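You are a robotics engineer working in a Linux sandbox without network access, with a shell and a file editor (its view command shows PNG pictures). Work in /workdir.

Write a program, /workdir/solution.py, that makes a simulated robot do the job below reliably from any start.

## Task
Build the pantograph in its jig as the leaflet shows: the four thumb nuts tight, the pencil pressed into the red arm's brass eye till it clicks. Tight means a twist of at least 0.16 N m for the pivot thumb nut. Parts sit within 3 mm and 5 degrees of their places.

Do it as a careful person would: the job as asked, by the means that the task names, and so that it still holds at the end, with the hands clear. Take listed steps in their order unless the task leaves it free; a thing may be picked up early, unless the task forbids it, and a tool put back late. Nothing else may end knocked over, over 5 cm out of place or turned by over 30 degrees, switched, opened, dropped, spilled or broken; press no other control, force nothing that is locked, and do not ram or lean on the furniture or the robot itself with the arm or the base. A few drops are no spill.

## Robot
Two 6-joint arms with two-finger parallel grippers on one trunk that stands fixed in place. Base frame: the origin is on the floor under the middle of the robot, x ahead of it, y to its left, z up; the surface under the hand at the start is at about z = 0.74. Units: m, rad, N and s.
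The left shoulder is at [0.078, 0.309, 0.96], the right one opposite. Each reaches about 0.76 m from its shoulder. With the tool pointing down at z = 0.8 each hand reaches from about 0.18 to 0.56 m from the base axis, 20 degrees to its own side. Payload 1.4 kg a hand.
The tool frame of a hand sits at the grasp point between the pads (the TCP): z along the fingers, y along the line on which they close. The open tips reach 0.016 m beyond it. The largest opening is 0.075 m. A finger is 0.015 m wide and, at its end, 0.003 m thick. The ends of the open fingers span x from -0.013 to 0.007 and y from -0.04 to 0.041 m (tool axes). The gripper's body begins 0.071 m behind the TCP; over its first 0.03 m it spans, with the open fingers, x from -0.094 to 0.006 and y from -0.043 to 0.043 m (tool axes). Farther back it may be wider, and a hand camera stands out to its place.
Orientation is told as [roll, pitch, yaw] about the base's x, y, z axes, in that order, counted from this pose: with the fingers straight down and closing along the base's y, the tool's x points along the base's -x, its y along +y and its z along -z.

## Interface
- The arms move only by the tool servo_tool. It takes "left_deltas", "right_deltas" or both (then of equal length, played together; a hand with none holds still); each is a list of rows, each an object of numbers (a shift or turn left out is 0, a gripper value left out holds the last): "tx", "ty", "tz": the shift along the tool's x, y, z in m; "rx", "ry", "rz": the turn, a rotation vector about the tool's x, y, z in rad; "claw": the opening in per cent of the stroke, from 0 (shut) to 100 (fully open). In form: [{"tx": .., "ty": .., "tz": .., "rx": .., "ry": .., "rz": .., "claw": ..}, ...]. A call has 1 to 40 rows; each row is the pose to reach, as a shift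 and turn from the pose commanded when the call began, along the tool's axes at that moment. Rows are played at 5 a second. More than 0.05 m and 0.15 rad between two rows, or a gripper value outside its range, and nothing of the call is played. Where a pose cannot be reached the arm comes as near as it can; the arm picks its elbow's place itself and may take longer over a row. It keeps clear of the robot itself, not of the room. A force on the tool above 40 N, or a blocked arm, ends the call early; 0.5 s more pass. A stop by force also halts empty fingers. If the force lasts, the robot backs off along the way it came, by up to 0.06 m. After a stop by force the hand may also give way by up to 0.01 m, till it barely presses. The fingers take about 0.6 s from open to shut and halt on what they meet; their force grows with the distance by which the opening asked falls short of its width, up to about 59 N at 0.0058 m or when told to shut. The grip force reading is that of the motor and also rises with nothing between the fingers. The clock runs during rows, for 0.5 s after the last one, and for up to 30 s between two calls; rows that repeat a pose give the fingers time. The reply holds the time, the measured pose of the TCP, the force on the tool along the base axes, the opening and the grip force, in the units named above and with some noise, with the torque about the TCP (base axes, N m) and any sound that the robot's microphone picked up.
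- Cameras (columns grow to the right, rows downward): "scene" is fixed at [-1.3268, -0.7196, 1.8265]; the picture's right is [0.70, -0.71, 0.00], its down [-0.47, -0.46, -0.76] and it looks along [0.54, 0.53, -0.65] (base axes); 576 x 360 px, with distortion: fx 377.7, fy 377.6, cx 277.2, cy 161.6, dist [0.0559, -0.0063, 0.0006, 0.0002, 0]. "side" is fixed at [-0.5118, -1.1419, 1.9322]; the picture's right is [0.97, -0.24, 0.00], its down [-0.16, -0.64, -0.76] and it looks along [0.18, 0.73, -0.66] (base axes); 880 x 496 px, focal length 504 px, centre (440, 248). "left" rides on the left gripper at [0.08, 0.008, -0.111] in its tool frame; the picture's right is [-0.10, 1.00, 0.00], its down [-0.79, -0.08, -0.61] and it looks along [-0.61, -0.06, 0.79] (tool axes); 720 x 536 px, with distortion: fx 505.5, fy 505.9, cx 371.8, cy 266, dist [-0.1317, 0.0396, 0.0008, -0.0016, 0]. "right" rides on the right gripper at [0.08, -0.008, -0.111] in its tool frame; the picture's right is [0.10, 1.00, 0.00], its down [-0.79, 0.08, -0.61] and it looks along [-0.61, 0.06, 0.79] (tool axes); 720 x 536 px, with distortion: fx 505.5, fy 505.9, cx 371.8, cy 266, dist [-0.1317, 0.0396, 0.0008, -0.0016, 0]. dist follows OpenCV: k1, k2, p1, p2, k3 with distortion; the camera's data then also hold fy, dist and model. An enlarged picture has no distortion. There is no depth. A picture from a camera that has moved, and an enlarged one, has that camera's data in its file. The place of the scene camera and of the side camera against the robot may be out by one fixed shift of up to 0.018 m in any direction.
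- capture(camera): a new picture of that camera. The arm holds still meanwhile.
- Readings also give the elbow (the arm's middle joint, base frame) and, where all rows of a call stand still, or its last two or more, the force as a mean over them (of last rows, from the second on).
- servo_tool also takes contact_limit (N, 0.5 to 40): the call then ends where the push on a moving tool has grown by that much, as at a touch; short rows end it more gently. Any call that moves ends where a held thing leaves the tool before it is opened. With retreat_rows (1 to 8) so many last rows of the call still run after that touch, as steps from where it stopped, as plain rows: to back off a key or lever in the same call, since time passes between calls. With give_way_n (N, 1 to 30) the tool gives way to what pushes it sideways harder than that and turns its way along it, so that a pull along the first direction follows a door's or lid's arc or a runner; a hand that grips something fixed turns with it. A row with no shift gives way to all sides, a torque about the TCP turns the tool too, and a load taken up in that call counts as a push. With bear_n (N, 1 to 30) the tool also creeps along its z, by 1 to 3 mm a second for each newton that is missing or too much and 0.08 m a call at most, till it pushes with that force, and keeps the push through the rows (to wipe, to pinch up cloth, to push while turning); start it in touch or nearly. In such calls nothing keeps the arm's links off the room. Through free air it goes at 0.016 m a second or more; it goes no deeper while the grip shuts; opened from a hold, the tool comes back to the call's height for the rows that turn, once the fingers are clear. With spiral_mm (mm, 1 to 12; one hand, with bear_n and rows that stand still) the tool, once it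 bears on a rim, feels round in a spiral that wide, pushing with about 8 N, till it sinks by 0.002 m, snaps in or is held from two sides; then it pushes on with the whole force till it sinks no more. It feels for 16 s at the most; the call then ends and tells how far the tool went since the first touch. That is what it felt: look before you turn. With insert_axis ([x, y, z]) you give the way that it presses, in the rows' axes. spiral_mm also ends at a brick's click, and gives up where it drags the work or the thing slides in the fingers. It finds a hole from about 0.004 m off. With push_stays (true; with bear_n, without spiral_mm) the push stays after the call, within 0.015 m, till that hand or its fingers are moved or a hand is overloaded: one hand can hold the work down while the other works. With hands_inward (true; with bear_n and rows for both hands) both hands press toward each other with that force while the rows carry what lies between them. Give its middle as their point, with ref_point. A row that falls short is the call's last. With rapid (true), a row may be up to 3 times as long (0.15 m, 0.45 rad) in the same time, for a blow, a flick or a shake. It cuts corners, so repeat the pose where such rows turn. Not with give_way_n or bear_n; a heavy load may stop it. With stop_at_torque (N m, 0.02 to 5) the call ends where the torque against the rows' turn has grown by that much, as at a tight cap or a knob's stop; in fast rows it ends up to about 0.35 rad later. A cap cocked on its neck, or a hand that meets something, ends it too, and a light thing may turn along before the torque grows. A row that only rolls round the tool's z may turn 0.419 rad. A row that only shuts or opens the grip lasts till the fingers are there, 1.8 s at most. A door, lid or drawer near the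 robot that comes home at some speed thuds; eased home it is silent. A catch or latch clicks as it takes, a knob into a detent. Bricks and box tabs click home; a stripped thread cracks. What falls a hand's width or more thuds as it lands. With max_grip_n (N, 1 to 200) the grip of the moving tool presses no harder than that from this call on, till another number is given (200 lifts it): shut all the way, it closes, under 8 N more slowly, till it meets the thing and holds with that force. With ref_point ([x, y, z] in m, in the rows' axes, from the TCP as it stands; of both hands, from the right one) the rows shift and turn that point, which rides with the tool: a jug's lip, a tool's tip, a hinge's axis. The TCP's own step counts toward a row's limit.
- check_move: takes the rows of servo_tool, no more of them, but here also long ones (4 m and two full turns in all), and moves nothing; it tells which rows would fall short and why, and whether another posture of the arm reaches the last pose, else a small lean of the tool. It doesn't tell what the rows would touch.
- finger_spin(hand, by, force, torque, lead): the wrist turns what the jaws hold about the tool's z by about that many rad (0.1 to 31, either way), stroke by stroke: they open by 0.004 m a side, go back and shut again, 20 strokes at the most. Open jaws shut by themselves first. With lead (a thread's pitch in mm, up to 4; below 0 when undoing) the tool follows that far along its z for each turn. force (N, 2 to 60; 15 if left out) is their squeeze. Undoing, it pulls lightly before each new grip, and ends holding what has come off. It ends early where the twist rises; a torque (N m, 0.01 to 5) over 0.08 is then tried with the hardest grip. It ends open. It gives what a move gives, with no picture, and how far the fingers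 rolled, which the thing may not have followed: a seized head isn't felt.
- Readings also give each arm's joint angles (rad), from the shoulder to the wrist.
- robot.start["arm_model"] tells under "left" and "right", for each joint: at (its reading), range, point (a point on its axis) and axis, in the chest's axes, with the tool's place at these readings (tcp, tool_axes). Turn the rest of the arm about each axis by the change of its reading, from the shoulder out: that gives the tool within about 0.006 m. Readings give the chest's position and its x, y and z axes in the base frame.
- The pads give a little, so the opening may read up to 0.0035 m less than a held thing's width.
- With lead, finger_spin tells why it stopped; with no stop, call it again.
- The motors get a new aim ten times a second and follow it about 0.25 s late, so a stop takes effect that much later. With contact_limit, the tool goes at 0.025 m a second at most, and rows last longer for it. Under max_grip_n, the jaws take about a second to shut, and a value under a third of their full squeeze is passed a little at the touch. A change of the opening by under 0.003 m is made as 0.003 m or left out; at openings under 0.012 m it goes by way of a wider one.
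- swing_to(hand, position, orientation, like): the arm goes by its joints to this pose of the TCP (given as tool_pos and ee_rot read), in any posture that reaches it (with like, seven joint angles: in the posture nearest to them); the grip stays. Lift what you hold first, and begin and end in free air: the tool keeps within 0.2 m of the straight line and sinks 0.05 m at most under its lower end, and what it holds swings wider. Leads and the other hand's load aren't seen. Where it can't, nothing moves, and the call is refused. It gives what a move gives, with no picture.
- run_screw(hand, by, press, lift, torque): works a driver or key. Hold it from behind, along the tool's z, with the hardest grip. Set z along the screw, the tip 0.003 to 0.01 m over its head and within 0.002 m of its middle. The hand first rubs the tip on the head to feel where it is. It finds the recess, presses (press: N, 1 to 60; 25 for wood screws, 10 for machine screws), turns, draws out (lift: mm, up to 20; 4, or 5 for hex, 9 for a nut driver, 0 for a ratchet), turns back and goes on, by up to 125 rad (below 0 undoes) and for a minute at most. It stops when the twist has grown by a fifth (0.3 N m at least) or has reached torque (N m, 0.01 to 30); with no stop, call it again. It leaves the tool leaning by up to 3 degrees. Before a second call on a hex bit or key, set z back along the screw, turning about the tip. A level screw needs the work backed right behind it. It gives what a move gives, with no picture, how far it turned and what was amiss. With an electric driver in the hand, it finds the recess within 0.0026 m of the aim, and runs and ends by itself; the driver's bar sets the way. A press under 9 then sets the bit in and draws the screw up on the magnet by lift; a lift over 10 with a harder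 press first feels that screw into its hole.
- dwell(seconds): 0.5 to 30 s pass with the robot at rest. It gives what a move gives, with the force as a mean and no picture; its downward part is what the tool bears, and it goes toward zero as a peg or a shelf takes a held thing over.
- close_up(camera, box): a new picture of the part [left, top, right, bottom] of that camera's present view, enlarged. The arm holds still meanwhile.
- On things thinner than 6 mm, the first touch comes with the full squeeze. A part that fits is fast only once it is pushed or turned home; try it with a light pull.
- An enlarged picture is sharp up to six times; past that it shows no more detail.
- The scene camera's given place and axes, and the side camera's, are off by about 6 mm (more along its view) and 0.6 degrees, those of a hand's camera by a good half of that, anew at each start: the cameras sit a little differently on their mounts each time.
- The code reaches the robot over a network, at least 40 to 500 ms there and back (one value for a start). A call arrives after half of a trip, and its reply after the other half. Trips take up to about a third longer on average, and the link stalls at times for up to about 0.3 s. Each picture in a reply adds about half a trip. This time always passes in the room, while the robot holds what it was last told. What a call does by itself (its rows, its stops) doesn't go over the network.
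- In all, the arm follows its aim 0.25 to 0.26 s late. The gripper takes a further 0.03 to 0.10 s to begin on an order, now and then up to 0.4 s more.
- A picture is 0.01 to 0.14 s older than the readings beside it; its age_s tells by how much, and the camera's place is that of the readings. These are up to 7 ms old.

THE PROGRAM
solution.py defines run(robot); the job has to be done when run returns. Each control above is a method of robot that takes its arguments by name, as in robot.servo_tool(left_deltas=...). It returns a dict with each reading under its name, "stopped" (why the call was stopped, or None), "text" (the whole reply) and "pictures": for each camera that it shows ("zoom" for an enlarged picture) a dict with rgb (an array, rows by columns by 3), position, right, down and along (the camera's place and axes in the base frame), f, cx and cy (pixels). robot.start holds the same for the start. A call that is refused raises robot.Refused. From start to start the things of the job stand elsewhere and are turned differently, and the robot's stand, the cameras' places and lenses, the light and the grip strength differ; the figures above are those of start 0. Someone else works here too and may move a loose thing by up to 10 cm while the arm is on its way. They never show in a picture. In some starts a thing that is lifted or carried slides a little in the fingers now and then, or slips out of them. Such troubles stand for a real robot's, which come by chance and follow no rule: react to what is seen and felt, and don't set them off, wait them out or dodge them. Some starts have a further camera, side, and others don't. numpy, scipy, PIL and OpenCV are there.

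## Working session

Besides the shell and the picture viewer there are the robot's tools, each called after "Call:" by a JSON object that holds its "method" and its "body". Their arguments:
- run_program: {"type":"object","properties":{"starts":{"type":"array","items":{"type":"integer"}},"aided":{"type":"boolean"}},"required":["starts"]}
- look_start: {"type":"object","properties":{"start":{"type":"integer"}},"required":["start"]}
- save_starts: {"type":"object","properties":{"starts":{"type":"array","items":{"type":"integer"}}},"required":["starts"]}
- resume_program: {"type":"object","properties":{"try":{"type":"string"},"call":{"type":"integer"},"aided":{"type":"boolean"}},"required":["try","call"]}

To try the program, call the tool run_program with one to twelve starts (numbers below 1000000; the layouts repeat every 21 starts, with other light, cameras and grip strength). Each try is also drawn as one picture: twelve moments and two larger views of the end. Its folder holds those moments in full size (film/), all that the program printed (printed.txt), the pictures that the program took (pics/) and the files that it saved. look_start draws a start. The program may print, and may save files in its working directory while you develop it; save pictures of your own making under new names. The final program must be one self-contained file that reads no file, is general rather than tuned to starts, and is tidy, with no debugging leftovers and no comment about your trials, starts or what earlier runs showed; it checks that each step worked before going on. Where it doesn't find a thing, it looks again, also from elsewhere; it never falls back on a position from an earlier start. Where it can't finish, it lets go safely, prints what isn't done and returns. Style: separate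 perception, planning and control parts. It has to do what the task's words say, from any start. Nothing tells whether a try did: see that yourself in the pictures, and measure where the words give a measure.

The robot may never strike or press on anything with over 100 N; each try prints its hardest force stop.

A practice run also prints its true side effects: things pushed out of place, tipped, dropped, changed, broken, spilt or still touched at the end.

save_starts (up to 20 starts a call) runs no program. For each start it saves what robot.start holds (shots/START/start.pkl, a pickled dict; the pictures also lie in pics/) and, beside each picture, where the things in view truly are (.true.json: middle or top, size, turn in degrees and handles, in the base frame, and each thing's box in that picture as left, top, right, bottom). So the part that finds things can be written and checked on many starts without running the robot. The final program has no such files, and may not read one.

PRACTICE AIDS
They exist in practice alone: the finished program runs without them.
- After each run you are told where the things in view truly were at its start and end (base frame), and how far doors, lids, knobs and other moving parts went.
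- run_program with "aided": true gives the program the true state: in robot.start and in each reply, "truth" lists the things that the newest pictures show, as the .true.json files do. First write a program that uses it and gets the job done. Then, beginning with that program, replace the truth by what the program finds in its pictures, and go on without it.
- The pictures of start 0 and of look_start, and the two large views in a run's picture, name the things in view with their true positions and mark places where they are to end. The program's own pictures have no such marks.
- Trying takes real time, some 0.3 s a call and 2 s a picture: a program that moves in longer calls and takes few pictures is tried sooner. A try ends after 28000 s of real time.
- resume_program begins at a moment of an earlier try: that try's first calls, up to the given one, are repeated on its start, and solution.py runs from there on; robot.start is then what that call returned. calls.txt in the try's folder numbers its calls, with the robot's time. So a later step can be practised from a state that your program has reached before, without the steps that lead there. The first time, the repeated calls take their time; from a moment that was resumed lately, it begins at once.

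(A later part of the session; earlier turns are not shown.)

```bash
cd /workdir; cat src/10_geometry.py src/20_things.py src/30_vision.py src/35_jig.py
```

```text
import itertools
from collections import namedtuple

import cv2
import numpy as np
from scipy.spatial.transform import Rotation

# ----------------------------------------------------------------------------
# Geometry. Poses are 4 x 4 matrices, twists are (shift, turn) in a pose's own axes.
# ----------------------------------------------------------------------------

X, Y, Z = np.eye(3)
DOWN = np.diag([-1.0, 1.0, -1.0])


def unit(v):
    v = np.asarray(v, float)
    return v / (np.linalg.norm(v, axis=-1, keepdims=True) + 1e-12)


def norm(v):
    return float(np.linalg.norm(v))


def wrap(angle, period=2 * np.pi):
    return (angle + period / 2) % period - period / 2


def rot(vector):
    return cv2.Rodrigues(np.asarray(vector, float))[0]


def rotvec(R):
    return Rotation.from_matrix(R).as_rotvec()


def rx(a):
    c, s = np.cos(a), np.sin(a)
    return np.array([[1, 0, 0], [0, c, -s], [0, s, c]])


def ry(a):
    c, s = np.cos(a), np.sin(a)
    return np.array([[c, 0, s], [0, 1, 0], [-s, 0, c]])


def rz(a):
    c, s = np.cos(a), np.sin(a)
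    return np.array([[c, -s, 0], [s, c, 0], [0, 0, 1]])


def pose(t=(0, 0, 0), R=None):
    T = np.eye(4)
    T[:3, 3] = t
    if R is not None:
        T[:3, :3] = R
    return T


def inv(T):
    return pose(-T[:3, :3].T @ T[:3, 3], T[:3, :3].T)


def apply(T, points):
    return np.asarray(points, float) @ T[:3, :3].T + T[:3, 3]


def shifted(T, shift):
    return pose(T[:3, 3] + shift, T[:3, :3])


def turned(T, vector, about):
    """T turned by a rotation vector about a point, both in the outer frame."""
    R = rot(vector)
    return pose(about + R @ (T[:3, 3] - about), R @ T[:3, :3])


def from_twist(twist):
    return pose(twist[:3], rot(twist[3:]))


def to_twist(T):
    return np.r_[T[:3, 3], rotvec(T[:3, :3])]


def adjoint(T):
    """Carries twists from T's own axes to the outer frame."""
    R = T[:3, :3]
    return np.block([[R, np.cross(T[:3, 3], R.T).T], [np.zeros((3, 3)), R]])


def spread(shift, turn):
    """Covariance of a twist from its standard deviations."""
    return np.diag(np.r_[np.ones(3) * shift, np.ones(3) * turn] ** 2)


def heading(v):
    return float(np.arctan2(v[1], v[0]))


def level(angle):
    return np.array([np.cos(angle), np.sin(angle), 0.0])


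def angle_between(a, b):
    return float(np.arccos(np.clip(unit(a) @ unit(b), -1, 1)))


def box_corners(low, high):
    return np.array(list(itertools.product(*zip(low, high))), float)


# ----------------------------------------------------------------------------
# The things of the job. The jig's frame lies on its top, in the tracer post's socket.
# ----------------------------------------------------------------------------

TABLE = 0.74
JIG_THICKNESS = 0.018
PITCH = 0.14
RISE = PITCH * np.sin(np.radians(50))
SEAT = {"tracer": np.array([0, 0, 0.0]), "left": np.array([RISE, 0.09, 0]),
        "right": np.array([RISE, -0.09, 0]), "far": np.array([2 * RISE, 0, 0]),
        "anchor": np.array([0, 0.18, 0]), "pencil": np.array([0, -0.18, 0])}
POST_SEATS = ("far", "left", "right", "tracer")
BOARD = np.array([[RISE - 0.135, -0.215, 0], [RISE + 0.135, -0.215, 0],
                  [RISE + 0.135, 0.215, 0], [RISE - 0.135, 0.215, 0]])
SCREWS = np.array([[-0.01475, 0.09, 0], [-0.01475, -0.09, 0], [RISE + 0.12, 0.2, 0], [RISE + 0.12, -0.2, 0]])
PROP = pose((0.040, -0.146, 0), rz(np.radians(40)))
PROP_BODY = apply(PROP, box_corners((-0.012, -0.015, 0), (0.012, 0.015, 0.02)))


# ----------------------------------------------------------------------------
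# Perception: pictures and the fitting of edge models to them
# ----------------------------------------------------------------------------

Edges = namedtuple("Edges", "point tangent inward colour")
Fit = namedtuple("Fit", "pose information support count")


class Picture:
    """One picture, with its lens, its camera's pose and the pixels that are hidden."""

    def __init__(self, data):
        self.rgb = data["rgb"]
        self.height, self.width = self.rgb.shape[:2]
        self.f = np.array([data["f"], data.get("fy", data["f"])])
        self.centre = np.array([data["cx"], data["cy"]])
        self.dist = np.array(data.get("dist", np.zeros(5)), float)
        u, _, vt = np.linalg.svd(np.stack([data["right"], data["down"], data["along"]], 1))
        self.pose = pose(data["position"], u @ vt)
        self.smooth = cv2.GaussianBlur(self.rgb.astype(np.float32), (0, 0), 0.8)
        self.hidden = np.zeros((self.height, self.width), np.uint8)

    @property
    def eye(self):
        return self.pose[:3, 3]

    def project(self, points):
        p = apply(inv(self.pose), points)
        xy = p[..., :2] / np.maximum(p[..., 2:], 1e-3)
        x, y = xy[..., 0], xy[..., 1]
        r2 = np.minimum(x * x + y * y, 1.5)
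        k1, k2, p1, p2, k3 = self.dist
        gain = 1 + r2 * (k1 + r2 * (k2 + r2 * k3))
        near = r2 < 1.5
        bent = np.stack([x * gain + near * (2 * p1 * x * y + p2 * (r2 + 2 * x * x)),
                         y * gain + near * (2 * p2 * x * y + p1 * (r2 + 2 * y * y))], -1)
        return self.centre + self.f * bent

    def rays(self, pixels):
        K = np.array([[self.f[0], 0, self.centre[0]], [0, self.f[1], self.centre[1]], [0, 0, 1]])
        xy = cv2.undistortPointsIter(np.array(pixels, float).reshape(-1, 1, 2), K, self.dist,
                                     None, None, (3, 30, 1e-8)).reshape(-1, 2)
        return unit(np.c_[xy, np.ones(len(xy))]) @ self.pose[:3, :3].T

    def on_level(self, pixels, z):
        rays = self.rays(pixels)
        return self.eye + rays * ((z - self.eye[2]) / np.minimum(rays[:, 2], -1e-3))[:, None]

    def scale(self, point):
        """Pixels per metre at a point."""
        return self.f[0] / max(apply(inv(self.pose), point)[2], 0.02)

    def shows(self, pixels, border=2):
        u, v = np.round(np.clip(pixels, -9, 9999)).astype(int).T
        inside = (u >= border) & (v >= border) & (u < self.width - border) & (v < self.height - border)
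        return inside & (self.hidden[np.clip(v, 0, self.height - 1), np.clip(u, 0, self.width - 1)] == 0)

    def colours(self, pixels):
        at = np.asarray(pixels, np.float32).reshape(len(pixels), -1, 2)
        found = cv2.remap(self.smooth, at[..., 0], at[..., 1], cv2.INTER_LINEAR,
                          borderMode=cv2.BORDER_REPLICATE)
        return found.reshape(*np.shape(pixels)[:-1], 3)

    def paint(self, mask, points, grow=0):
        """Fills the convex outline of some points in a mask."""
        outline = cv2.convexHull(np.clip(self.project(points), -4000, 4000).astype(np.float32))
        outline = np.round(outline * 4).astype(np.int32)
        cv2.fillConvexPoly(mask, outline, 1, shift=2)
        if grow >= 1:
            cv2.polylines(mask, [outline], True, 1, int(2 * grow), shift=2)
        return mask

    def without(self, bodies, grow):
        """A copy in which some convex bodies, grown by so many pixels, are hidden too."""
        other = object.__new__(Picture)
        other.__dict__.update(self.__dict__)
        other.hidden = self.hidden.copy()
        for points in bodies:
            other.paint(other.hidden, points, grow)
        return other


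def join(parts):
    return Edges(*(np.concatenate(column) for column in zip(*parts)))


def line_edges(a, b, inward, count, colour=(0, 0, 0), trim=0.1):
    """Samples of a straight edge. colour is how the inside differs from the outside, if known."""
    a, b = np.array(a, float), np.array(b, float)
    along = np.linspace(trim, 1 - trim, count)[:, None]
    return Edges(a + (b - a) * along, *(np.tile(unit(v), (count, 1)) for v in (b - a, inward, colour)))


def outline_edges(corners, count, colour=(0, 0, 0), trim=0.15):
    corners = np.array(corners, float)
    middle = corners.mean(0)
    return join([line_edges(a, b, middle - (a + b) / 2, count, colour, trim)
                 for a, b in zip(corners, np.roll(corners, -1, 0))])


def ring_edges(centre, radius, count, colour=(0, 0, 0), first=0.0, last=2 * np.pi):
    a = first + (np.arange(count) + 0.5) / count * (last - first)
    out = np.c_[np.cos(a), np.sin(a), 0 * a]
    return Edges(centre + radius * out, np.cross(Z, out), -out, np.tile(unit(colour), (count, 1)))


def square(centre, side):
    return centre + side / 2 * np.array([[-1, -1, 0], [1, -1, 0], [1, 1, 0], [-1, 1, 0]])


def seek_edges(picture, edges, T, reach):
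    """Looks across each model edge for the picture's edge, up to reach pixels away."""
    points = apply(T, edges.point)
    at = picture.project(points)
    along = unit(picture.project(points + edges.tangent @ T[:3, :3].T * 1e-4) - at)
    normal = np.c_[-along[:, 1], along[:, 0]]
    inward = picture.project(points + edges.inward @ T[:3, :3].T * 1e-4) - at
    normal *= np.where((normal * inward).sum(1) < 0, -1, 1)[:, None]
    keep = picture.shows(at) & picture.shows(at + 2 * normal) & picture.shows(at - 2 * normal)
    if not keep.any():
        return np.zeros((0, 3)), np.zeros((0, 2)), np.zeros((0, 2)), np.zeros(0)
    at, normal, along, colour = at[keep], normal[keep], along[keep], edges.colour[keep]
    steps = np.arange(-reach - 2, reach + 2.01, 0.5)
    track = at[:, None] + normal[:, None] * steps[:, None]
    values = sum(picture.colours(track + k * along[:, None]) for k in (-1, 0, 1)) / 3
    slope = np.gradient(values, 0.5, axis=1) / np.sqrt(values.mean(2, keepdims=True) + 10)
    strength = np.where(colour.any(1)[:, None], np.einsum("nsc,nc->ns", slope, colour),
                        np.linalg.norm(slope, axis=2))
    strength *= picture.shows(track.reshape(-1, 2), 0).reshape(strength.shape)
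    peak = np.zeros(strength.shape, bool)
    peak[:, 2:-2] = (strength[:, 2:-2] >= strength[:, 1:-3]) & (strength[:, 2:-2] > strength[:, 3:-1])
    merit = np.sqrt(np.maximum(strength, 0)) * peak * np.exp(-0.6 * (steps / reach) ** 2)
    best, rows = merit.argmax(1), np.arange(len(at))
    top = strength[rows, best] * peak[rows, best]
    mass = np.maximum(strength - 0.6 * top[:, None], 0) * (abs(steps - steps[best, None]) <= 1.5)
    offset = (mass * steps).sum(1) / (mass.sum(1) + 1e-9)
    return edges.point[keep], at + normal * offset[:, None], normal, np.clip((top - 0.15) / 0.35, 0, 1)


def fit_edges(pictures, model, T, covariance, reaches, prior=None, noise=0.5):
    """Fits a model's pose to pictures. model maps the eye, in its own frame, to its visible edges."""
    prior = T if prior is None else prior
    stiffness = np.linalg.inv(covariance)
    information, support, count = np.zeros((6, 6)), 0.0, 0
    for reach in reaches:
        found = [seek_edges(p, model(apply(inv(T), p.eye)), T, reach) for p in pictures]
        count = sum(len(f[0]) for f in found)
        if count < 6:
            return Fit(T, np.zeros((6, 6)), 0.0, count)
        for tolerance in (0.6, 0.35, 0.25):
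            rows, misses, weights = [], [], []
            for picture, (points, pixels, normal, weight) in zip(pictures, found):
                world = apply(T, points)
                at = picture.project(world)
                slope = np.stack([((picture.project(world + 1e-5 * T[:3, k]) - at) * normal).sum(1)
                                  for k in range(3)], 1) / 1e-5
                rows.append(np.c_[slope, np.cross(points, slope)])
                misses.append(((pixels - at) * normal).sum(1))
                weights.append(weight)
            J, miss, weight = map(np.concatenate, (rows, misses, weights))
            limit = max(reach * tolerance, 0.5)
            trust = weight / (1 + (miss / limit) ** 2) ** 2 / max(noise, reach / 6) ** 2
            information = J.T @ (J * trust[:, None])
            step = np.linalg.solve(information + stiffness,
                                   J.T @ (trust * miss) - stiffness @ to_twist(inv(prior) @ T))
            T = T @ from_twist(step)
        support = float(np.mean((weight > 0.3) & (abs(miss - J @ step) < max(1.0, reach / 3))))
    return Fit(T, information, support, count)


DARK, WOOD = (-1, -0.8, -0.4), (1, 0.3, 0)


def jig_edges(taken=()):
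    parts = [line_edges(a, b, BOARD.mean(0) - (a + b) / 2, int(norm(b - a) / 0.009), WOOD, 0.02)
             for a, b in zip(BOARD, np.roll(BOARD, -1, 0))]
    parts += [outline_edges(square(SEAT[s], 0.0184), 6, DARK) for s in POST_SEATS if s not in taken]
    parts += [ring_edges(screw, 0.005, 12, DARK) for screw in SCREWS]
    parts.append(ring_edges(SEAT["pencil"], 0.0058, 14, DARK))
    if "anchor" not in taken:
        parts.append(outline_edges(square(SEAT["anchor"], 0.0325), 8, DARK))
    return join(parts)


def dark_spots(picture):
    """Pixels of small dark spots that lie in light wood."""
    red = picture.smooth[..., 0]
    around = cv2.morphologyEx(red, cv2.MORPH_CLOSE, np.ones((45, 45), np.uint8))
    count, labels, stats, centres = cv2.connectedComponentsWithStats((red < 0.76 * around).astype(np.uint8))
    spots = []
    for (_, _, w, h, area), centre in zip(stats[1:], centres[1:]):
        place = picture.on_level(centre, TABLE + JIG_THICKNESS)[0]
        size = area / picture.scale(place) ** 2
        if not 1.5e-5 < size < 1.5e-3 or max(w, h) > 3.5 * min(w, h):
            continue
        a = np.arange(16) * np.pi / 8
        ring = picture.colours(centre + (0.8 * np.array([w, h]) + 3) * np.c_[np.cos(a), np.sin(a)])
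        wood = (ring[:, 0] > 1.15 * ring[:, 2]) & (ring[:, 1] > 0.68 * ring[:, 0]) & (ring[:, 0] > ring[:, 1])
        if wood.mean() > 0.55:
            spots.append(centre)
    return np.array(spots).reshape(-1, 2)


def detect_jig(picture):
    """Finds the jig without a guess: its pose as this picture's camera pose has it, or None."""
    spots = dark_spots(picture)
    if len(spots) < 3:
        return None
    marks = np.vstack([list(SEAT.values()), SCREWS])
    seen = picture.on_level(spots, TABLE + JIG_THICKNESS) @ [1, 1j, 0]
    known = marks @ [1, 1j, 0]
    guesses = {}
    for i, j in itertools.combinations(range(len(seen)), 2):
        for k, m in itertools.permutations(range(len(known)), 2):
            turn = (seen[j] - seen[i]) / (known[m] - known[k])
            if abs(abs(turn) - 1) > 0.22 or abs(np.angle(turn)) > 0.9:
                continue
            gaps = abs(seen[:, None] - (seen[i] + (known - known[k]) * turn))
            pairs = tuple((int(s), n) for n, s in enumerate(gaps.argmin(0)) if gaps[s, n] < 0.018)
            if len(pairs) >= 3:
                origin = seen[i] - known[k] * turn
                guesses[pairs] = pose((origin.real, origin.imag, TABLE + JIG_THICKNESS), rz(np.angle(turn)))
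    edges, best = jig_edges(), None
    for pairs in sorted(guesses, key=len, reverse=True)[:10]:
        T, (s, n) = guesses[pairs], np.array(pairs).T
        for _ in range(4):
            at = picture.project(apply(T, marks[n]))
            J = np.stack([(picture.project(apply(T @ from_twist(d * 1e-5), marks[n])) - at).ravel() / 1e-5
                          for d in np.eye(6)], 1)
            miss = spots[s] - at
            trust = np.repeat(1 / (9 + 0.2 * (miss ** 2).sum(1)), 2)
            stiffness = np.linalg.inv(spread(0.04, 0.06))
            T = T @ from_twist(np.linalg.solve(J.T @ (J * trust[:, None]) + stiffness, J.T @ (trust * miss.ravel())
                                               - stiffness @ to_twist(inv(guesses[pairs]) @ T)))
        fit = fit_edges([picture], lambda eye: edges, T, spread(0.03, 0.08), (12, 8, 5, 3, 2))
        if fit.support > 0.6 and fit.count > 60 and (best is None or fit.support > best.support):
            best = fit
        if best and best.support > 0.85:
            break
    return best
```

```bash
cd /workdir; cat dev/k0.py; cat dump.py; cat rot.py
```

```text
import numpy as np, cv2, json, pickle, os, time
from scipy.spatial.transform import Rotation as Rot
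R0=np.diag([-1.,1,-1])
def rpy2R(r): return Rot.from_euler('xyz',r).as_matrix()@R0
def R2rpy(R): return Rot.from_matrix(R@R0).as_euler('xyz')
def rv(R): return Rot.from_matrix(R).as_rotvec()
def ex(v): return Rot.from_rotvec(v).as_matrix()
def tool(yaw,lean=0,roll=0):
    return ex([0,0,yaw])@ex([0,-lean,0])@ex([roll,0,0])@R0
LOG=[]
class Hand:
    def __init__(s,robot,name):
        s.r=robot; s.n=name; s.take(robot.start); s.cp,s.cR=s.p.copy(),s.R.copy()
    def take(s,r):
        s.last=r
        s.p=np.array(r[s.n+'_tool_pos']); s.R=rpy2R(r[s.n+'_ee_rot']); s.q=np.array(r[s.n+'_joint angles'])
        s.f=np.array(r[s.n+'_contact_force']); s.open=r[s.n+'_opening']
    def go(s,p,R,claw=None,step=0.03,astep=0.1,hold=2,**kw):
        p=np.array(p,float)
        d=s.cR.T@(p-s.cp); w=rv(s.cR.T@R)
        n=max(1,int(np.ceil(max(np.linalg.norm(d)/step,np.linalg.norm(w)/astep))))
        rows=[]
        for i in list(range(1,n+1))+[n]*hold:
            t=i/n; row=dict(zip(('tx','ty','tz','rx','ry','rz'),map(float,np.r_[d*t,w*t])))
            if claw is not None: row['claw']=claw
            rows.append(row)
        r=s.r.servo_tool(**{s.n+'_deltas':rows},**kw)
        s.cp,s.cR=p,R; s.take(r)
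        LOG.append(dict(kind='go',hand=s.n,cp=p,cR=R,r={k:v for k,v in r.items() if k!='pictures'}))
        if r['stopped']: print('STOP',r['stopped'])
        return r
    def err(s): return np.round((s.p-s.cp)*1000,1), np.round(np.degrees(rv(s.R@s.cR.T)),2)
    def snap(s,box=None,cam=None):
        cam=cam or s.n
        r=s.r.capture(camera=cam) if box is None else s.r.close_up(camera=cam,box=[int(b) for b in box])
        p=list(r['pictures'].values())[0]
        LOG.append(dict(kind='pic',hand=s.n,cam=cam,box=box,pic=p,r=s.last|{'pictures':None},keys=list(r.keys())))
        return p
def proj(p,X):
    d=np.array(X)-p['position']; z=d@p['along']
    return p['cx']+p['f']*(d@p['right'])/z, p['cy']+p['f']*(d@p['down'])/z
def zoom(h,p,X,w,cam=None):
    u,v=proj(p,X); H,W=p['rgb'].shape[:2]
    u=np.clip(u,w,W-w); v=np.clip(v,w*.75,H-w*.75)
    return h.snap([u-w,v-w*.75,u+w,v+w*.75],cam)
def save(): pickle.dump(LOG,open('log.pkl','wb'))
LIM=np.array([[-2.583,3.019],[-1.535,2.059],[0.035,3.054],[-1.535,1.535],[0.035,3.106],[-2.059,2.059]])
def rx(a): c,s=np.cos(a),np.sin(a); return np.array([[1,0,0],[0,c,-s],[0,s,c]])
def ry(a): c,s=np.cos(a),np.sin(a); return np.array([[c,0,s],[0,1,0],[-s,0,c]])
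def rz(a): c,s=np.cos(a),np.sin(a); return np.array([[c,-s,0],[s,c,0],[0,0,1]])
def fk(q,s):
    R=rz(s*q[0]); p=np.array([.06,-.3*s,.96])+R@[.02,0,0]
    R=R@ry(q[1]); p=p+R@[0,0,.264]
    R=R@ry(q[2]); p=p+R@[-.06,0,.245]
    R=R@ry(q[3]); p=p+R@[0,0,.074]
    R=R@rx(s*(q[4]-np.pi/2))@rz(s*q[5]); return p+R@[.044,0,.1663],R
def ik(p,R,s):
    W=p-R@[.044,0,.1663]-[.06,-.3*s,.96]; az=np.arctan2(W[1],W[0]); M=rz(-az)@R
    pitch=np.arctan2(M[0,2],M[2,2])%(2*np.pi); N=ry(-pitch)@M
    a6=np.arctan2(-N[1,2],N[2,2]); a7=np.arctan2(-N[0,1],N[0,0])
    r=np.hypot(W[0],W[1])-.02-.074*np.sin(pitch); z=W[2]-.074*np.cos(pitch)
    l1,l2=.264,np.hypot(.06,.245); c=(r*r+z*z-l1*l1-l2*l2)/(2*l1*l2)
    if abs(c)>1: return None
    b=np.arccos(c); q2=np.arctan2(r,z)-np.arctan2(l2*np.sin(b),l1+l2*c); q3=b+np.arctan2(.06,.245)
    return np.array([s*az,q2,q3,pitch-q2-q3,s*a6+np.pi/2,s*a7])
def okq(q,m=0.05): return q is not None and (q>LIM[:,0]+m).all() and (q<LIM[:,1]-m).all() and q[2]>0.6
import json,sys,pickle
for s in range(25):
    d=pickle.load(open(f'shots/{s}/start.pkl','rb'))
    print('== start',s,list(d['pictures']),'L',d['left_tool_pos'],'R',d['right_tool_pos'],d['chest position'], d['chest axes'][0], [ (k,v['rgb'].shape[:2],round(v['f'])) for k,v in d['pictures'].items()])
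    t=json.load(open(f'shots/{s}/pics/000_scene.true.json'))
    for x in t['things']:
        print('   ',x['name'],x['centre'],x['size'],x['yaw'],x['tilt'],{k:v for k,v in x.items() if k not in('name','centre','size','yaw','tilt','box','foot_top_z')} or '')
import sys,cv2,numpy as np
out=sys.argv[1]; n=int(sys.argv[2])
ims=[cv2.imread(f)[::-1,::-1].copy() for f in sys.argv[3:]]
ims=[cv2.resize(i,(720,540)) if i.shape[:2]!=(536,720) else np.pad(i,((0,4),(0,0),(0,0))) for i in ims]
for i,f in zip(ims,sys.argv[3:]): cv2.putText(i,f.split('/')[-1][:-4],(5,20),0,0.6,(255,0,255),2)
while len(ims)%n: ims.append(ims[0]*0)
cv2.imwrite(out,np.vstack([np.hstack(ims[i:i+n]) for i in range(0,len(ims),n)]))
```

View /workdir/start0/pics/000_side.png

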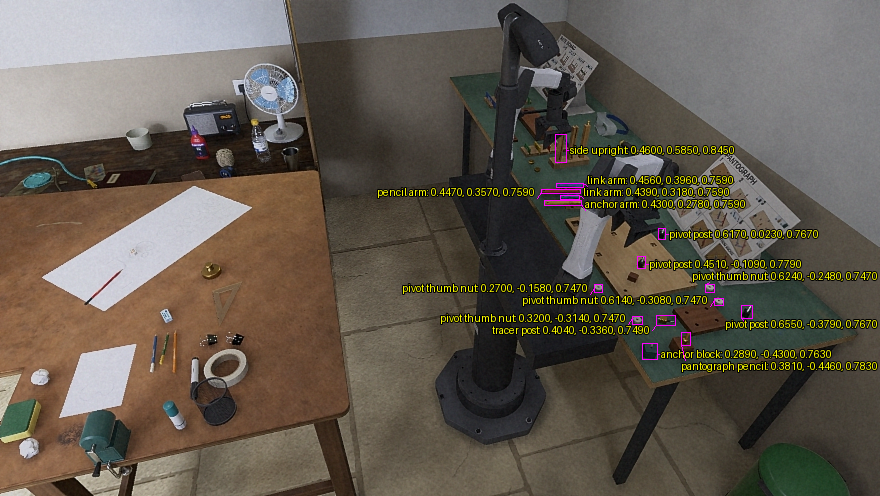

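```bash
cd /workdir; python dump.py | head -60; ls runs; ls runs/008_start3 runs/008_start3/pics; cat dev/cal1.py dev/cal2.py
```

```text
== start 0 ['scene', 'right', 'left', 'side'] L [0.2858, 0.4301, 0.9672] R [0.2944, -0.1554, 0.9677] [0.0, -0.0, 0.9602] [1.0, -0.0002, 0.0] [('scene', (360, 576), 378), ('right', (536, 720), 506), ('left', (536, 720), 506), ('side', (496, 880), 504)]
    pivot post [0.655, -0.379, 0.767] [0.018, 0.018, 0.054] -139.0 0 
    tracer post [0.404, -0.336, 0.749] [0.018, 0.018, 0.054] -14.0 90 
    pivot post [0.451, -0.109, 0.779] [0.018, 0.018, 0.054] 30.0 6 
    pivot post [0.617, 0.023, 0.767] [0.018, 0.018, 0.054] -125.0 0 
    anchor block [0.289, -0.43, 0.763] [0.032, 0.032, 0.046] -24.0 0 
    anchor arm [0.43, 0.278, 0.759] [0.304, 0.018, 0.006] 168.0 0 
    link arm [0.439, 0.318, 0.759] [0.164, 0.018, 0.006] 168.0 0 
    pencil arm [0.447, 0.357, 0.759] [0.304, 0.018, 0.006] 168.0 0 
    link arm [0.456, 0.396, 0.759] [0.164, 0.018, 0.006] 168.0 0 
    pivot thumb nut [0.624, -0.248, 0.747] [0.026, 0.026, 0.014] 178.0 0 
    pivot thumb nut [0.614, -0.308, 0.747] [0.026, 0.026, 0.014] 130.0 0 
    pivot thumb nut [0.32, -0.314, 0.747] [0.026, 0.026, 0.014] -70.0 0 
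    pivot thumb nut [0.27, -0.158, 0.747] [0.026, 0.026, 0.014] 70.0 0 
    pantograph pencil [0.381, -0.446, 0.783] [0.016, 0.016, 0.081] -97.0 0 
    brass thumb nut [0.355, 0.56, 0.747] [0.026, 0.026, 0.014] -90.0 0 
    side upright [0.46, 0.585, 0.845] [0.02, 0.02, 0.199] -90.0 0 
== start 1 ['scene', 'right', 'left', 'side'] L [0.2949, 0.4141, 0.9654] R [0.3479, -0.2713, 0.9679] [0.0, -0.0, 0.9599] [1.0, -0.0002, 0.0] [('scene', (360, 576), 447), ('right', (536, 720), 506), ('left', (536, 720), 506), ('side', (496, 880), 621)]
    pivot post [0.662, -0.073, 0.767] [0.018, 0.018, 0.054] -110.0 0 
    tracer post [0.331, -0.348, 0.749] [0.018, 0.018, 0.054] 130.0 90 
    pivot post [0.404, -0.282, 0.767] [0.018, 0.018, 0.054] -15.0 0 
    pivot post [0.644, -0.43, 0.767] [0.018, 0.018, 0.054] -164.0 0 
    anchor block [0.619, -0.208, 0.763] [0.032, 0.032, 0.046] -94.0 0 
    anchor arm [0.414, 0.329, 0.759] [0.304, 0.018, 0.006] 166.0 0 
    link arm [0.424, 0.368, 0.759] [0.164, 0.018, 0.006] 166.0 0 
    pencil arm [0.433, 0.407, 0.759] [0.304, 0.018, 0.006] 166.0 0 
    link arm [0.442, 0.446, 0.759] [0.164, 0.018, 0.006] 166.0 0 
    pivot thumb nut [0.371, -0.326, 0.747] [0.026, 0.026, 0.014] 71.0 0 
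    pivot thumb nut [0.301, -0.415, 0.747] [0.026, 0.026, 0.014] -74.0 0 
    pivot thumb nut [0.51, -0.214, 0.747] [0.026, 0.026, 0.014] 128.0 0 
    pivot thumb nut [0.734, -0.313, 0.747] [0.026, 0.026, 0.014] -58.0 0 
    pantograph pencil [0.457, -0.427, 0.783] [0.016, 0.016, 0.081] -82.0 0 
    arm rest [0.428, 0.388, 0.748] [0.16, 0.14, 0.016] -104.0 0 
    post holder [0.515, -0.305, 0.749] [0.1, 0.13, 0.018] -90.0 0 
== start 2 ['scene', 'right', 'left', 'side'] L [0.3213, 0.2288, 0.9962] R [0.2808, -0.4342, 0.9659] [-0.0001, 0.0002, 0.9601] [1.0, 0.0, 0.0] [('scene', (360, 576), 483), ('right', (536, 720), 506), ('left', (536, 720), 506), ('side', (496, 880), 602)]
    pivot post [0.759, -0.074, 0.767] [0.018, 0.018, 0.054] -139.0 0 
    tracer post [0.423, -0.196, 0.749] [0.018, 0.018, 0.054] 96.0 90 
    pivot post [0.65, -0.066, 0.767] [0.018, 0.018, 0.054] -115.0 0 
    pivot post [0.592, -0.122, 0.767] [0.018, 0.018, 0.054] 155.0 0 
    anchor block [0.4, -0.285, 0.763] [0.032, 0.032, 0.046] -13.0 0 
    anchor arm [0.466, 0.417, 0.759] [0.304, 0.018, 0.006] 156.0 0 
    link arm [0.482, 0.453, 0.759] [0.164, 0.018, 0.006] 156.0 0 
    pencil arm [0.498, 0.49, 0.759] [0.304, 0.018, 0.006] 156.0 0 
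    link arm [0.514, 0.527, 0.759] [0.164, 0.018, 0.006] 156.0 0 
    pivot thumb nut [0.335, 0.046, 0.747] [0.026, 0.026, 0.014] -175.0 0 
    pivot thumb nut [0.676, -0.265, 0.747] [0.026, 0.026, 0.014] -5.0 0 
    pivot thumb nut [0.351, -0.163, 0.747] [0.026, 0.026, 0.014] 162.0 0 
    pivot thumb nut [0.341, -0.044, 0.747] [0.026, 0.026, 0.014] -148.0 0 
    pantograph pencil [0.494, -0.315, 0.783] [0.016, 0.016, 0.081] -65.0 0 
    pencil stand [0.494, -0.315, 0.762] [0.044, 0.044, 0.044] -65.0 0 
    arm rest [0.49, 0.472, 0.748] [0.16, 0.14, 0.016] -114.0 0 
== start 3 ['scene', 'right', 'left', 'side'] L [0.296, 0.4049, 0.9625] R [0.2149, -0.5105, 0.9661] [0.0001, -0.0, 0.96] [1.0, -0.0002, 0.0] [('scene', (360, 576), 524), ('right', (536, 720), 506), ('left', (536, 720), 506), ('side', (496, 880), 651)]
    pivot post [0.413, -0.383, 0.767] [0.018, 0.018, 0.054] -116.0 0 
    tracer post [0.436, -0.251, 0.749] [0.018, 0.018, 0.054] 122.0 90 
    pivot post [0.717, -0.293, 0.767] [0.018, 0.018, 0.054] -14.0 0 
    pivot post [0.378, -0.332, 0.749] [0.018, 0.018, 0.054] -22.0 90 
    anchor block [0.326, 0.138, 0.763] [0.032, 0.032, 0.046] -138.0 0 
    anchor arm [0.443, 0.357, 0.759] [0.304, 0.018, 0.006] 180.0 0 
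    link arm [0.443, 0.397, 0.759] [0.164, 0.018, 0.006] 180.0 0 
    pencil arm [0.443, 0.437, 0.759] [0.304, 0.018, 0.006] 180.0 0 
003_start13
004_start2
005_start2
006_start2
007_start2
008_start0
008_start1
008_start10
008_start3
008_start4
008_start5
008_start6
008_start7
008_start8
008_start9
runs/008_start3:
calls.txt
film
film.png
log.pkl
pics
printed.txt
solution.py

runs/008_start3/pics:
000_left.json
000_left.png
000_right.json
000_right.png
000_scene.json
000_scene.png
000_side.json
000_side.png
004_left.json
004_left.png
007_left.json
007_left.png
009_left.json
009_left.png
011_left.json
011_left.png
014_left.json
014_left.png
015_zoom.json
015_zoom.png
017_right.json
017_right.png
019_right.json
019_right.png
022_right.json
022_right.png
024_right.json
024_right.png
026_right.json
026_right.png
029_right.json
029_right.png
030_zoom.json
030_zoom.png
import sys,pickle,time,glob
exec(''.join(open(f).read() for f in sorted(glob.glob('src/[123]*.py'))))
np.set_printoptions(precision=1,suppress=True,linewidth=170)
def rpy2R(r): return Rotation.from_euler('xyz',r).as_matrix()@DOWN
def mk(d,r,hand):
    p=Picture(d); T=pose(r[hand+'_tool_pos'],rpy2R(r[hand+'_ee_rot'])); o=r[hand+'_opening']/2
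    for s in(-1,1):
        V=np.array([[7,2.3,11],[7,0,11],[7.7,7,-16],[8,23,-55],[-7,0,14],[-61,3,-45],[8,23,-66],[-61,3,-66],[8,3,-66]])*1e-3
        p.paint(p.hidden,apply(T,V*[1,s,1]+[0,s*o,0]),9)
    p.hidden[430:]=1
    return p
if __name__=='__main__':
  for s in range(21):
    d=pickle.load(open(f'shots/{s}/start.pkl','rb'))
    for h in('left','right'):
        p=mk(d['pictures'][h],d,h); f=detect_jig(p)
        if f: print(s,h,f.pose[:3,3]*1000,np.degrees(rotvec(f.pose[:3,:3])),round(f.support,2),f.count)
  L=pickle.load(open('runs/007_start2/log.pkl','rb')); out=[]
  for e in L:
    if e['kind']!='pic': continue
    p=mk(e['pic'],e['r'],e['hand']); t=time.time(); f=detect_jig(p)
    if f: out.append((e['hand'],e['r'],p.pose,f.pose,f.information,f.support,f.count))
    else: out.append((e['hand'],e['r'],p.pose,None,None,0,0))
  pickle.dump(out,open('dev/cal1.pkl','wb')); print([round(o[5],2) for o in out])
import sys,pickle,time,glob
exec(''.join(open(f).read() for f in sorted(glob.glob('src/[123]*.py'))))
sys.path.insert(0,'dev'); import k0
from scipy.optimize import least_squares
np.set_printoptions(precision=1,suppress=True,linewidth=170)
out=pickle.load(open('dev/cal1.pkl','rb'))
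L=pickle.load(open('runs/007_start2/log.pkl','rb'))
cmd=[];last=None
for e in L:
    if e['kind']=='go': last=e
    else: cmd.append(last)
def chain(q,s,e=np.zeros((6,6))):
    T=pose((.06,-.3*s,.96)); F=[]
    for i,(R,t) in enumerate([(rz(s*q[0]),(.02,0,0)),(ry(q[1]),(0,0,.264)),(ry(q[2]),(-.06,0,.245)),(ry(q[3]),(0,0,.074)),(rx(s*(q[4]-np.pi/2)),(0,0,0)),(rz(s*q[5]),(.044,0,.1663))]):
        T=T@from_twist(e[i])@pose(R=R); F.append(T); T=T@pose(t)
    return T,F
def grav(q,s):
    T,F=chain(q,s); C=[(1.4,1,(0,0,.13)),(1.0,2,(-.05,0,.12)),(.45,3,(0,0,.05)),(.4,4,(0,0,.0)),(.8,5,(.01,0,.07))]
    tau=np.zeros(6); ax=[Z*s,Y,Y,Y,X*s,Z*s]
    for m,k,c in C:
        P=apply(F[k],c)
        for j in range(k+1): tau[j]+=np.cross(P-F[j][:3,3],[0,0,-9.81*m])@(F[j][:3,:3]@ax[j])
    return tau
for hand,s in(('left',-1),('right',1)):
    D=[]
    for o,c in zip(out,cmd):
        if o[0]!=hand or o[3] is None: continue
        r=o[1]; Tt=pose(r[hand+'_tool_pos'],k0.rpy2R(r[hand+'_ee_rot'])); D.append([Tt,o[2],inv(o[2])@o[3],o[4],np.delete(r[hand+'_joint angles'],2),k0.ik(c['cp'],c['cR'],s)])
    M=np.mean([inv(d[0])@d[1] for d in D],0); u,_,vt=np.linalg.svd(M[:3,:3]); M[:3,:3]=u@vt
    for d in D:
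        d[0]=d[1]@inv(M); q=k0.ik(d[0][:3,3],d[0][:3,:3],s); d.append(q); d.append(grav(q,s))
    for use in([0,1],[0,1,2],[0,1,2,3],[0,1,2,4],[0,1,2,3,4],[0,1,2,3,4,5]):
        def res(x,show=False):
            J=pose((.383+x[0],.13+x[1],.758+x[3]),rz(x[2])); P=x[4:].reshape(-1,6)*np.isin(np.arange(10),use+([6,7,8,9] if 5 in use else []))[:,None]; r=[];E=[]
            for Tt,Tc,CJ,I,qr,qc,q,tau in D:
                e=np.zeros((6,6)); e[[0,1,2,3,4]]=P[5:10]*[.2,.2,.2,1,1,1]*.1
                qq=q+P[0]+P[2]*tau*.3+P[3]*np.tanh(tau/.05)*.3+P[4]*np.tanh((qc-qr)/.005)*.3
                cam=chain(qq,s,e)[0]@M@from_twist(P[1]*[.1,.1,.1,.2,.2,.2])
                ct=J@inv(CJ); d=to_twist(inv(ct@inv(M))@cam@inv(M)); E.append(d)
                C=adjoint(inv(ct@inv(M))@J); C=C@np.linalg.inv(I+np.eye(6))@C.T+spread(.0003,.001)
                r.append(np.linalg.solve(np.linalg.cholesky(C),d))
            if show: return np.array(E)
            return np.r_[np.concatenate(r),x[4:]/.03,x[3]/.001]
        so=least_squares(res,np.zeros(64),loss='soft_l1',x_scale=.01,max_nfev=8); E=res(so.x,True)
        print(hand,use,'cost',round(so.cost,1),'rms',np.sqrt((E**2).mean(0))*1000,'jig',so.x[:4]*1000)
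        P=so.x[4:].reshape(-1,6)*1000
        if len(use) in(3,5): print(np.array([P[0],P[1]*[.1,.1,.1,.2,.2,.2],P[2]*.3,P[3]*.3,P[4]*.3]))
    print(np.array([d[-1] for d in D[:4]]))Traceback (most recent call last):
  File "/workdir/dump.py", line 7, in <module>
    print('   ',x['name'],x['centre'],x['size'],x['yaw'],x['tilt'],{k:v for k,v in x.items() if k not in('name','centre','size','yaw','tilt','box','foot_top_z')} or '')
    ~~~~~^^^^^^^^^^^^^^^^^^^^^^^^^^^^^^^^^^^^^^^^^^^^^^^^^^^^^^^^^^^^^^^^^^^^^^^^^^^^^^^^^^^^^^^^^^^^^^^^^^^^^^^^^^^^^^^^^^^^^^^^^^^^^^^^^^^^^^^^^^^^^^^^^^^^^^^^^^^^^^^
BrokenPipeError: [Errno 32] Broken pipe
```

```bash
cd /workdir; python rot.py m1.png 3 runs/008_start3/pics/0{04,07,09,11,14}_left.png runs/008_start3/pics/0{17,19,22,24}_right.png; ls runs/006_start2/pics; cat runs/008_start3/solution.py | tail -30
```

```text
000_left.json
000_left.png
000_right.json
000_right.png
000_scene.json
000_scene.png
000_side.json
000_side.png
002_left.json
002_left.png
004_left.json
004_left.png
007_left.json
007_left.png
009_left.json
009_left.png
012_left.json
012_left.png
014_left.json
014_left.png
017_left.json
017_left.png
019_left.json
019_left.png
022_right.json
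022_right.png
023_zoom.json
023_zoom.png
024_zoom.json
024_zoom.png
025_zoom.json
025_zoom.png
026_zoom.json
026_zoom.png
027_zoom.json
027_zoom.png
032_left.json
032_left.png
035_right.json
035_right.png
036_left.json
036_left.png
039_right.json
039_right.png
040_left.json
040_left.png
042_left.json
042_left.png
    R=R@ry(q[2]); p=p+R@[-.06,0,.245]
    R=R@ry(q[3]); p=p+R@[0,0,.074]
    R=R@rx(s*(q[4]-np.pi/2))@rz(s*q[5]); return p+R@[.044,0,.1663],R
def ik(p,R,s):
    W=p-R@[.044,0,.1663]-[.06,-.3*s,.96]; az=np.arctan2(W[1],W[0]); M=rz(-az)@R
    pitch=np.arctan2(M[0,2],M[2,2])%(2*np.pi); N=ry(-pitch)@M
    a6=np.arctan2(-N[1,2],N[2,2]); a7=np.arctan2(-N[0,1],N[0,0])
    r=np.hypot(W[0],W[1])-.02-.074*np.sin(pitch); z=W[2]-.074*np.cos(pitch)
    l1,l2=.264,np.hypot(.06,.245); c=(r*r+z*z-l1*l1-l2*l2)/(2*l1*l2)
    if abs(c)>1: return None
    b=np.arccos(c); q2=np.arctan2(r,z)-np.arctan2(l2*np.sin(b),l1+l2*c); q3=b+np.arctan2(.06,.245)
    return np.array([s*az,q2,q3,pitch-q2-q3,s*a6+np.pi/2,s*a7])
def okq(q,m=0.05): return q is not None and (q>LIM[:,0]+m).all() and (q<LIM[:,1]-m).all() and q[2]>0.6
def run(robot):
    np.set_printoptions(precision=1,suppress=True,linewidth=150)
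    t0=time.time()
    H={n:Hand(robot,n) for n in('left','right')}
    def swing(n,p,R):
        h=H[n]; r=robot.swing_to(hand=n,position=list(p),orientation=list(R2rpy(R))); h.take(r); h.cp,h.cR=np.array(p,float),R
    L,Rr=H['left'],H['right']
    swing('left',[.3,.42,1.0],tool(0)); swing('right',[.3,-.42,1.0],tool(0))
    for h,s,views in((L,-1,[([.33,.42,1.02],0.25,.0,100),([.36,.2,1.02],-.2,.1,100),([.36,.16,.98],-.5,0,0),([.45,.2,1.0],0,.35,0),([.3,.42,1.0],0,0,100)]),
                     (Rr,1,[([.33,-.36,1.02],0,.0,100),([.46,-.3,1.05],0,.45,0),([.36,-.14,1.0],.5,0,0),([.33,-.12,1.02],0.1,.05,100),([.46,-.1,1.02],0.3,.45,100),([.3,-.42,1.0],0,0,100)])):
        for p,yaw,lean,claw in views:
            R=tool(yaw,lean)
            assert okq(ik(np.array(p),R,s),.02),(p,yaw,lean)
            h.go(p,R,claw=claw,step=.045,astep=.14,hold=1); h.snap()
        h.snap([220,170,540,410]) 
    print(t0,time.time())
    save()
```

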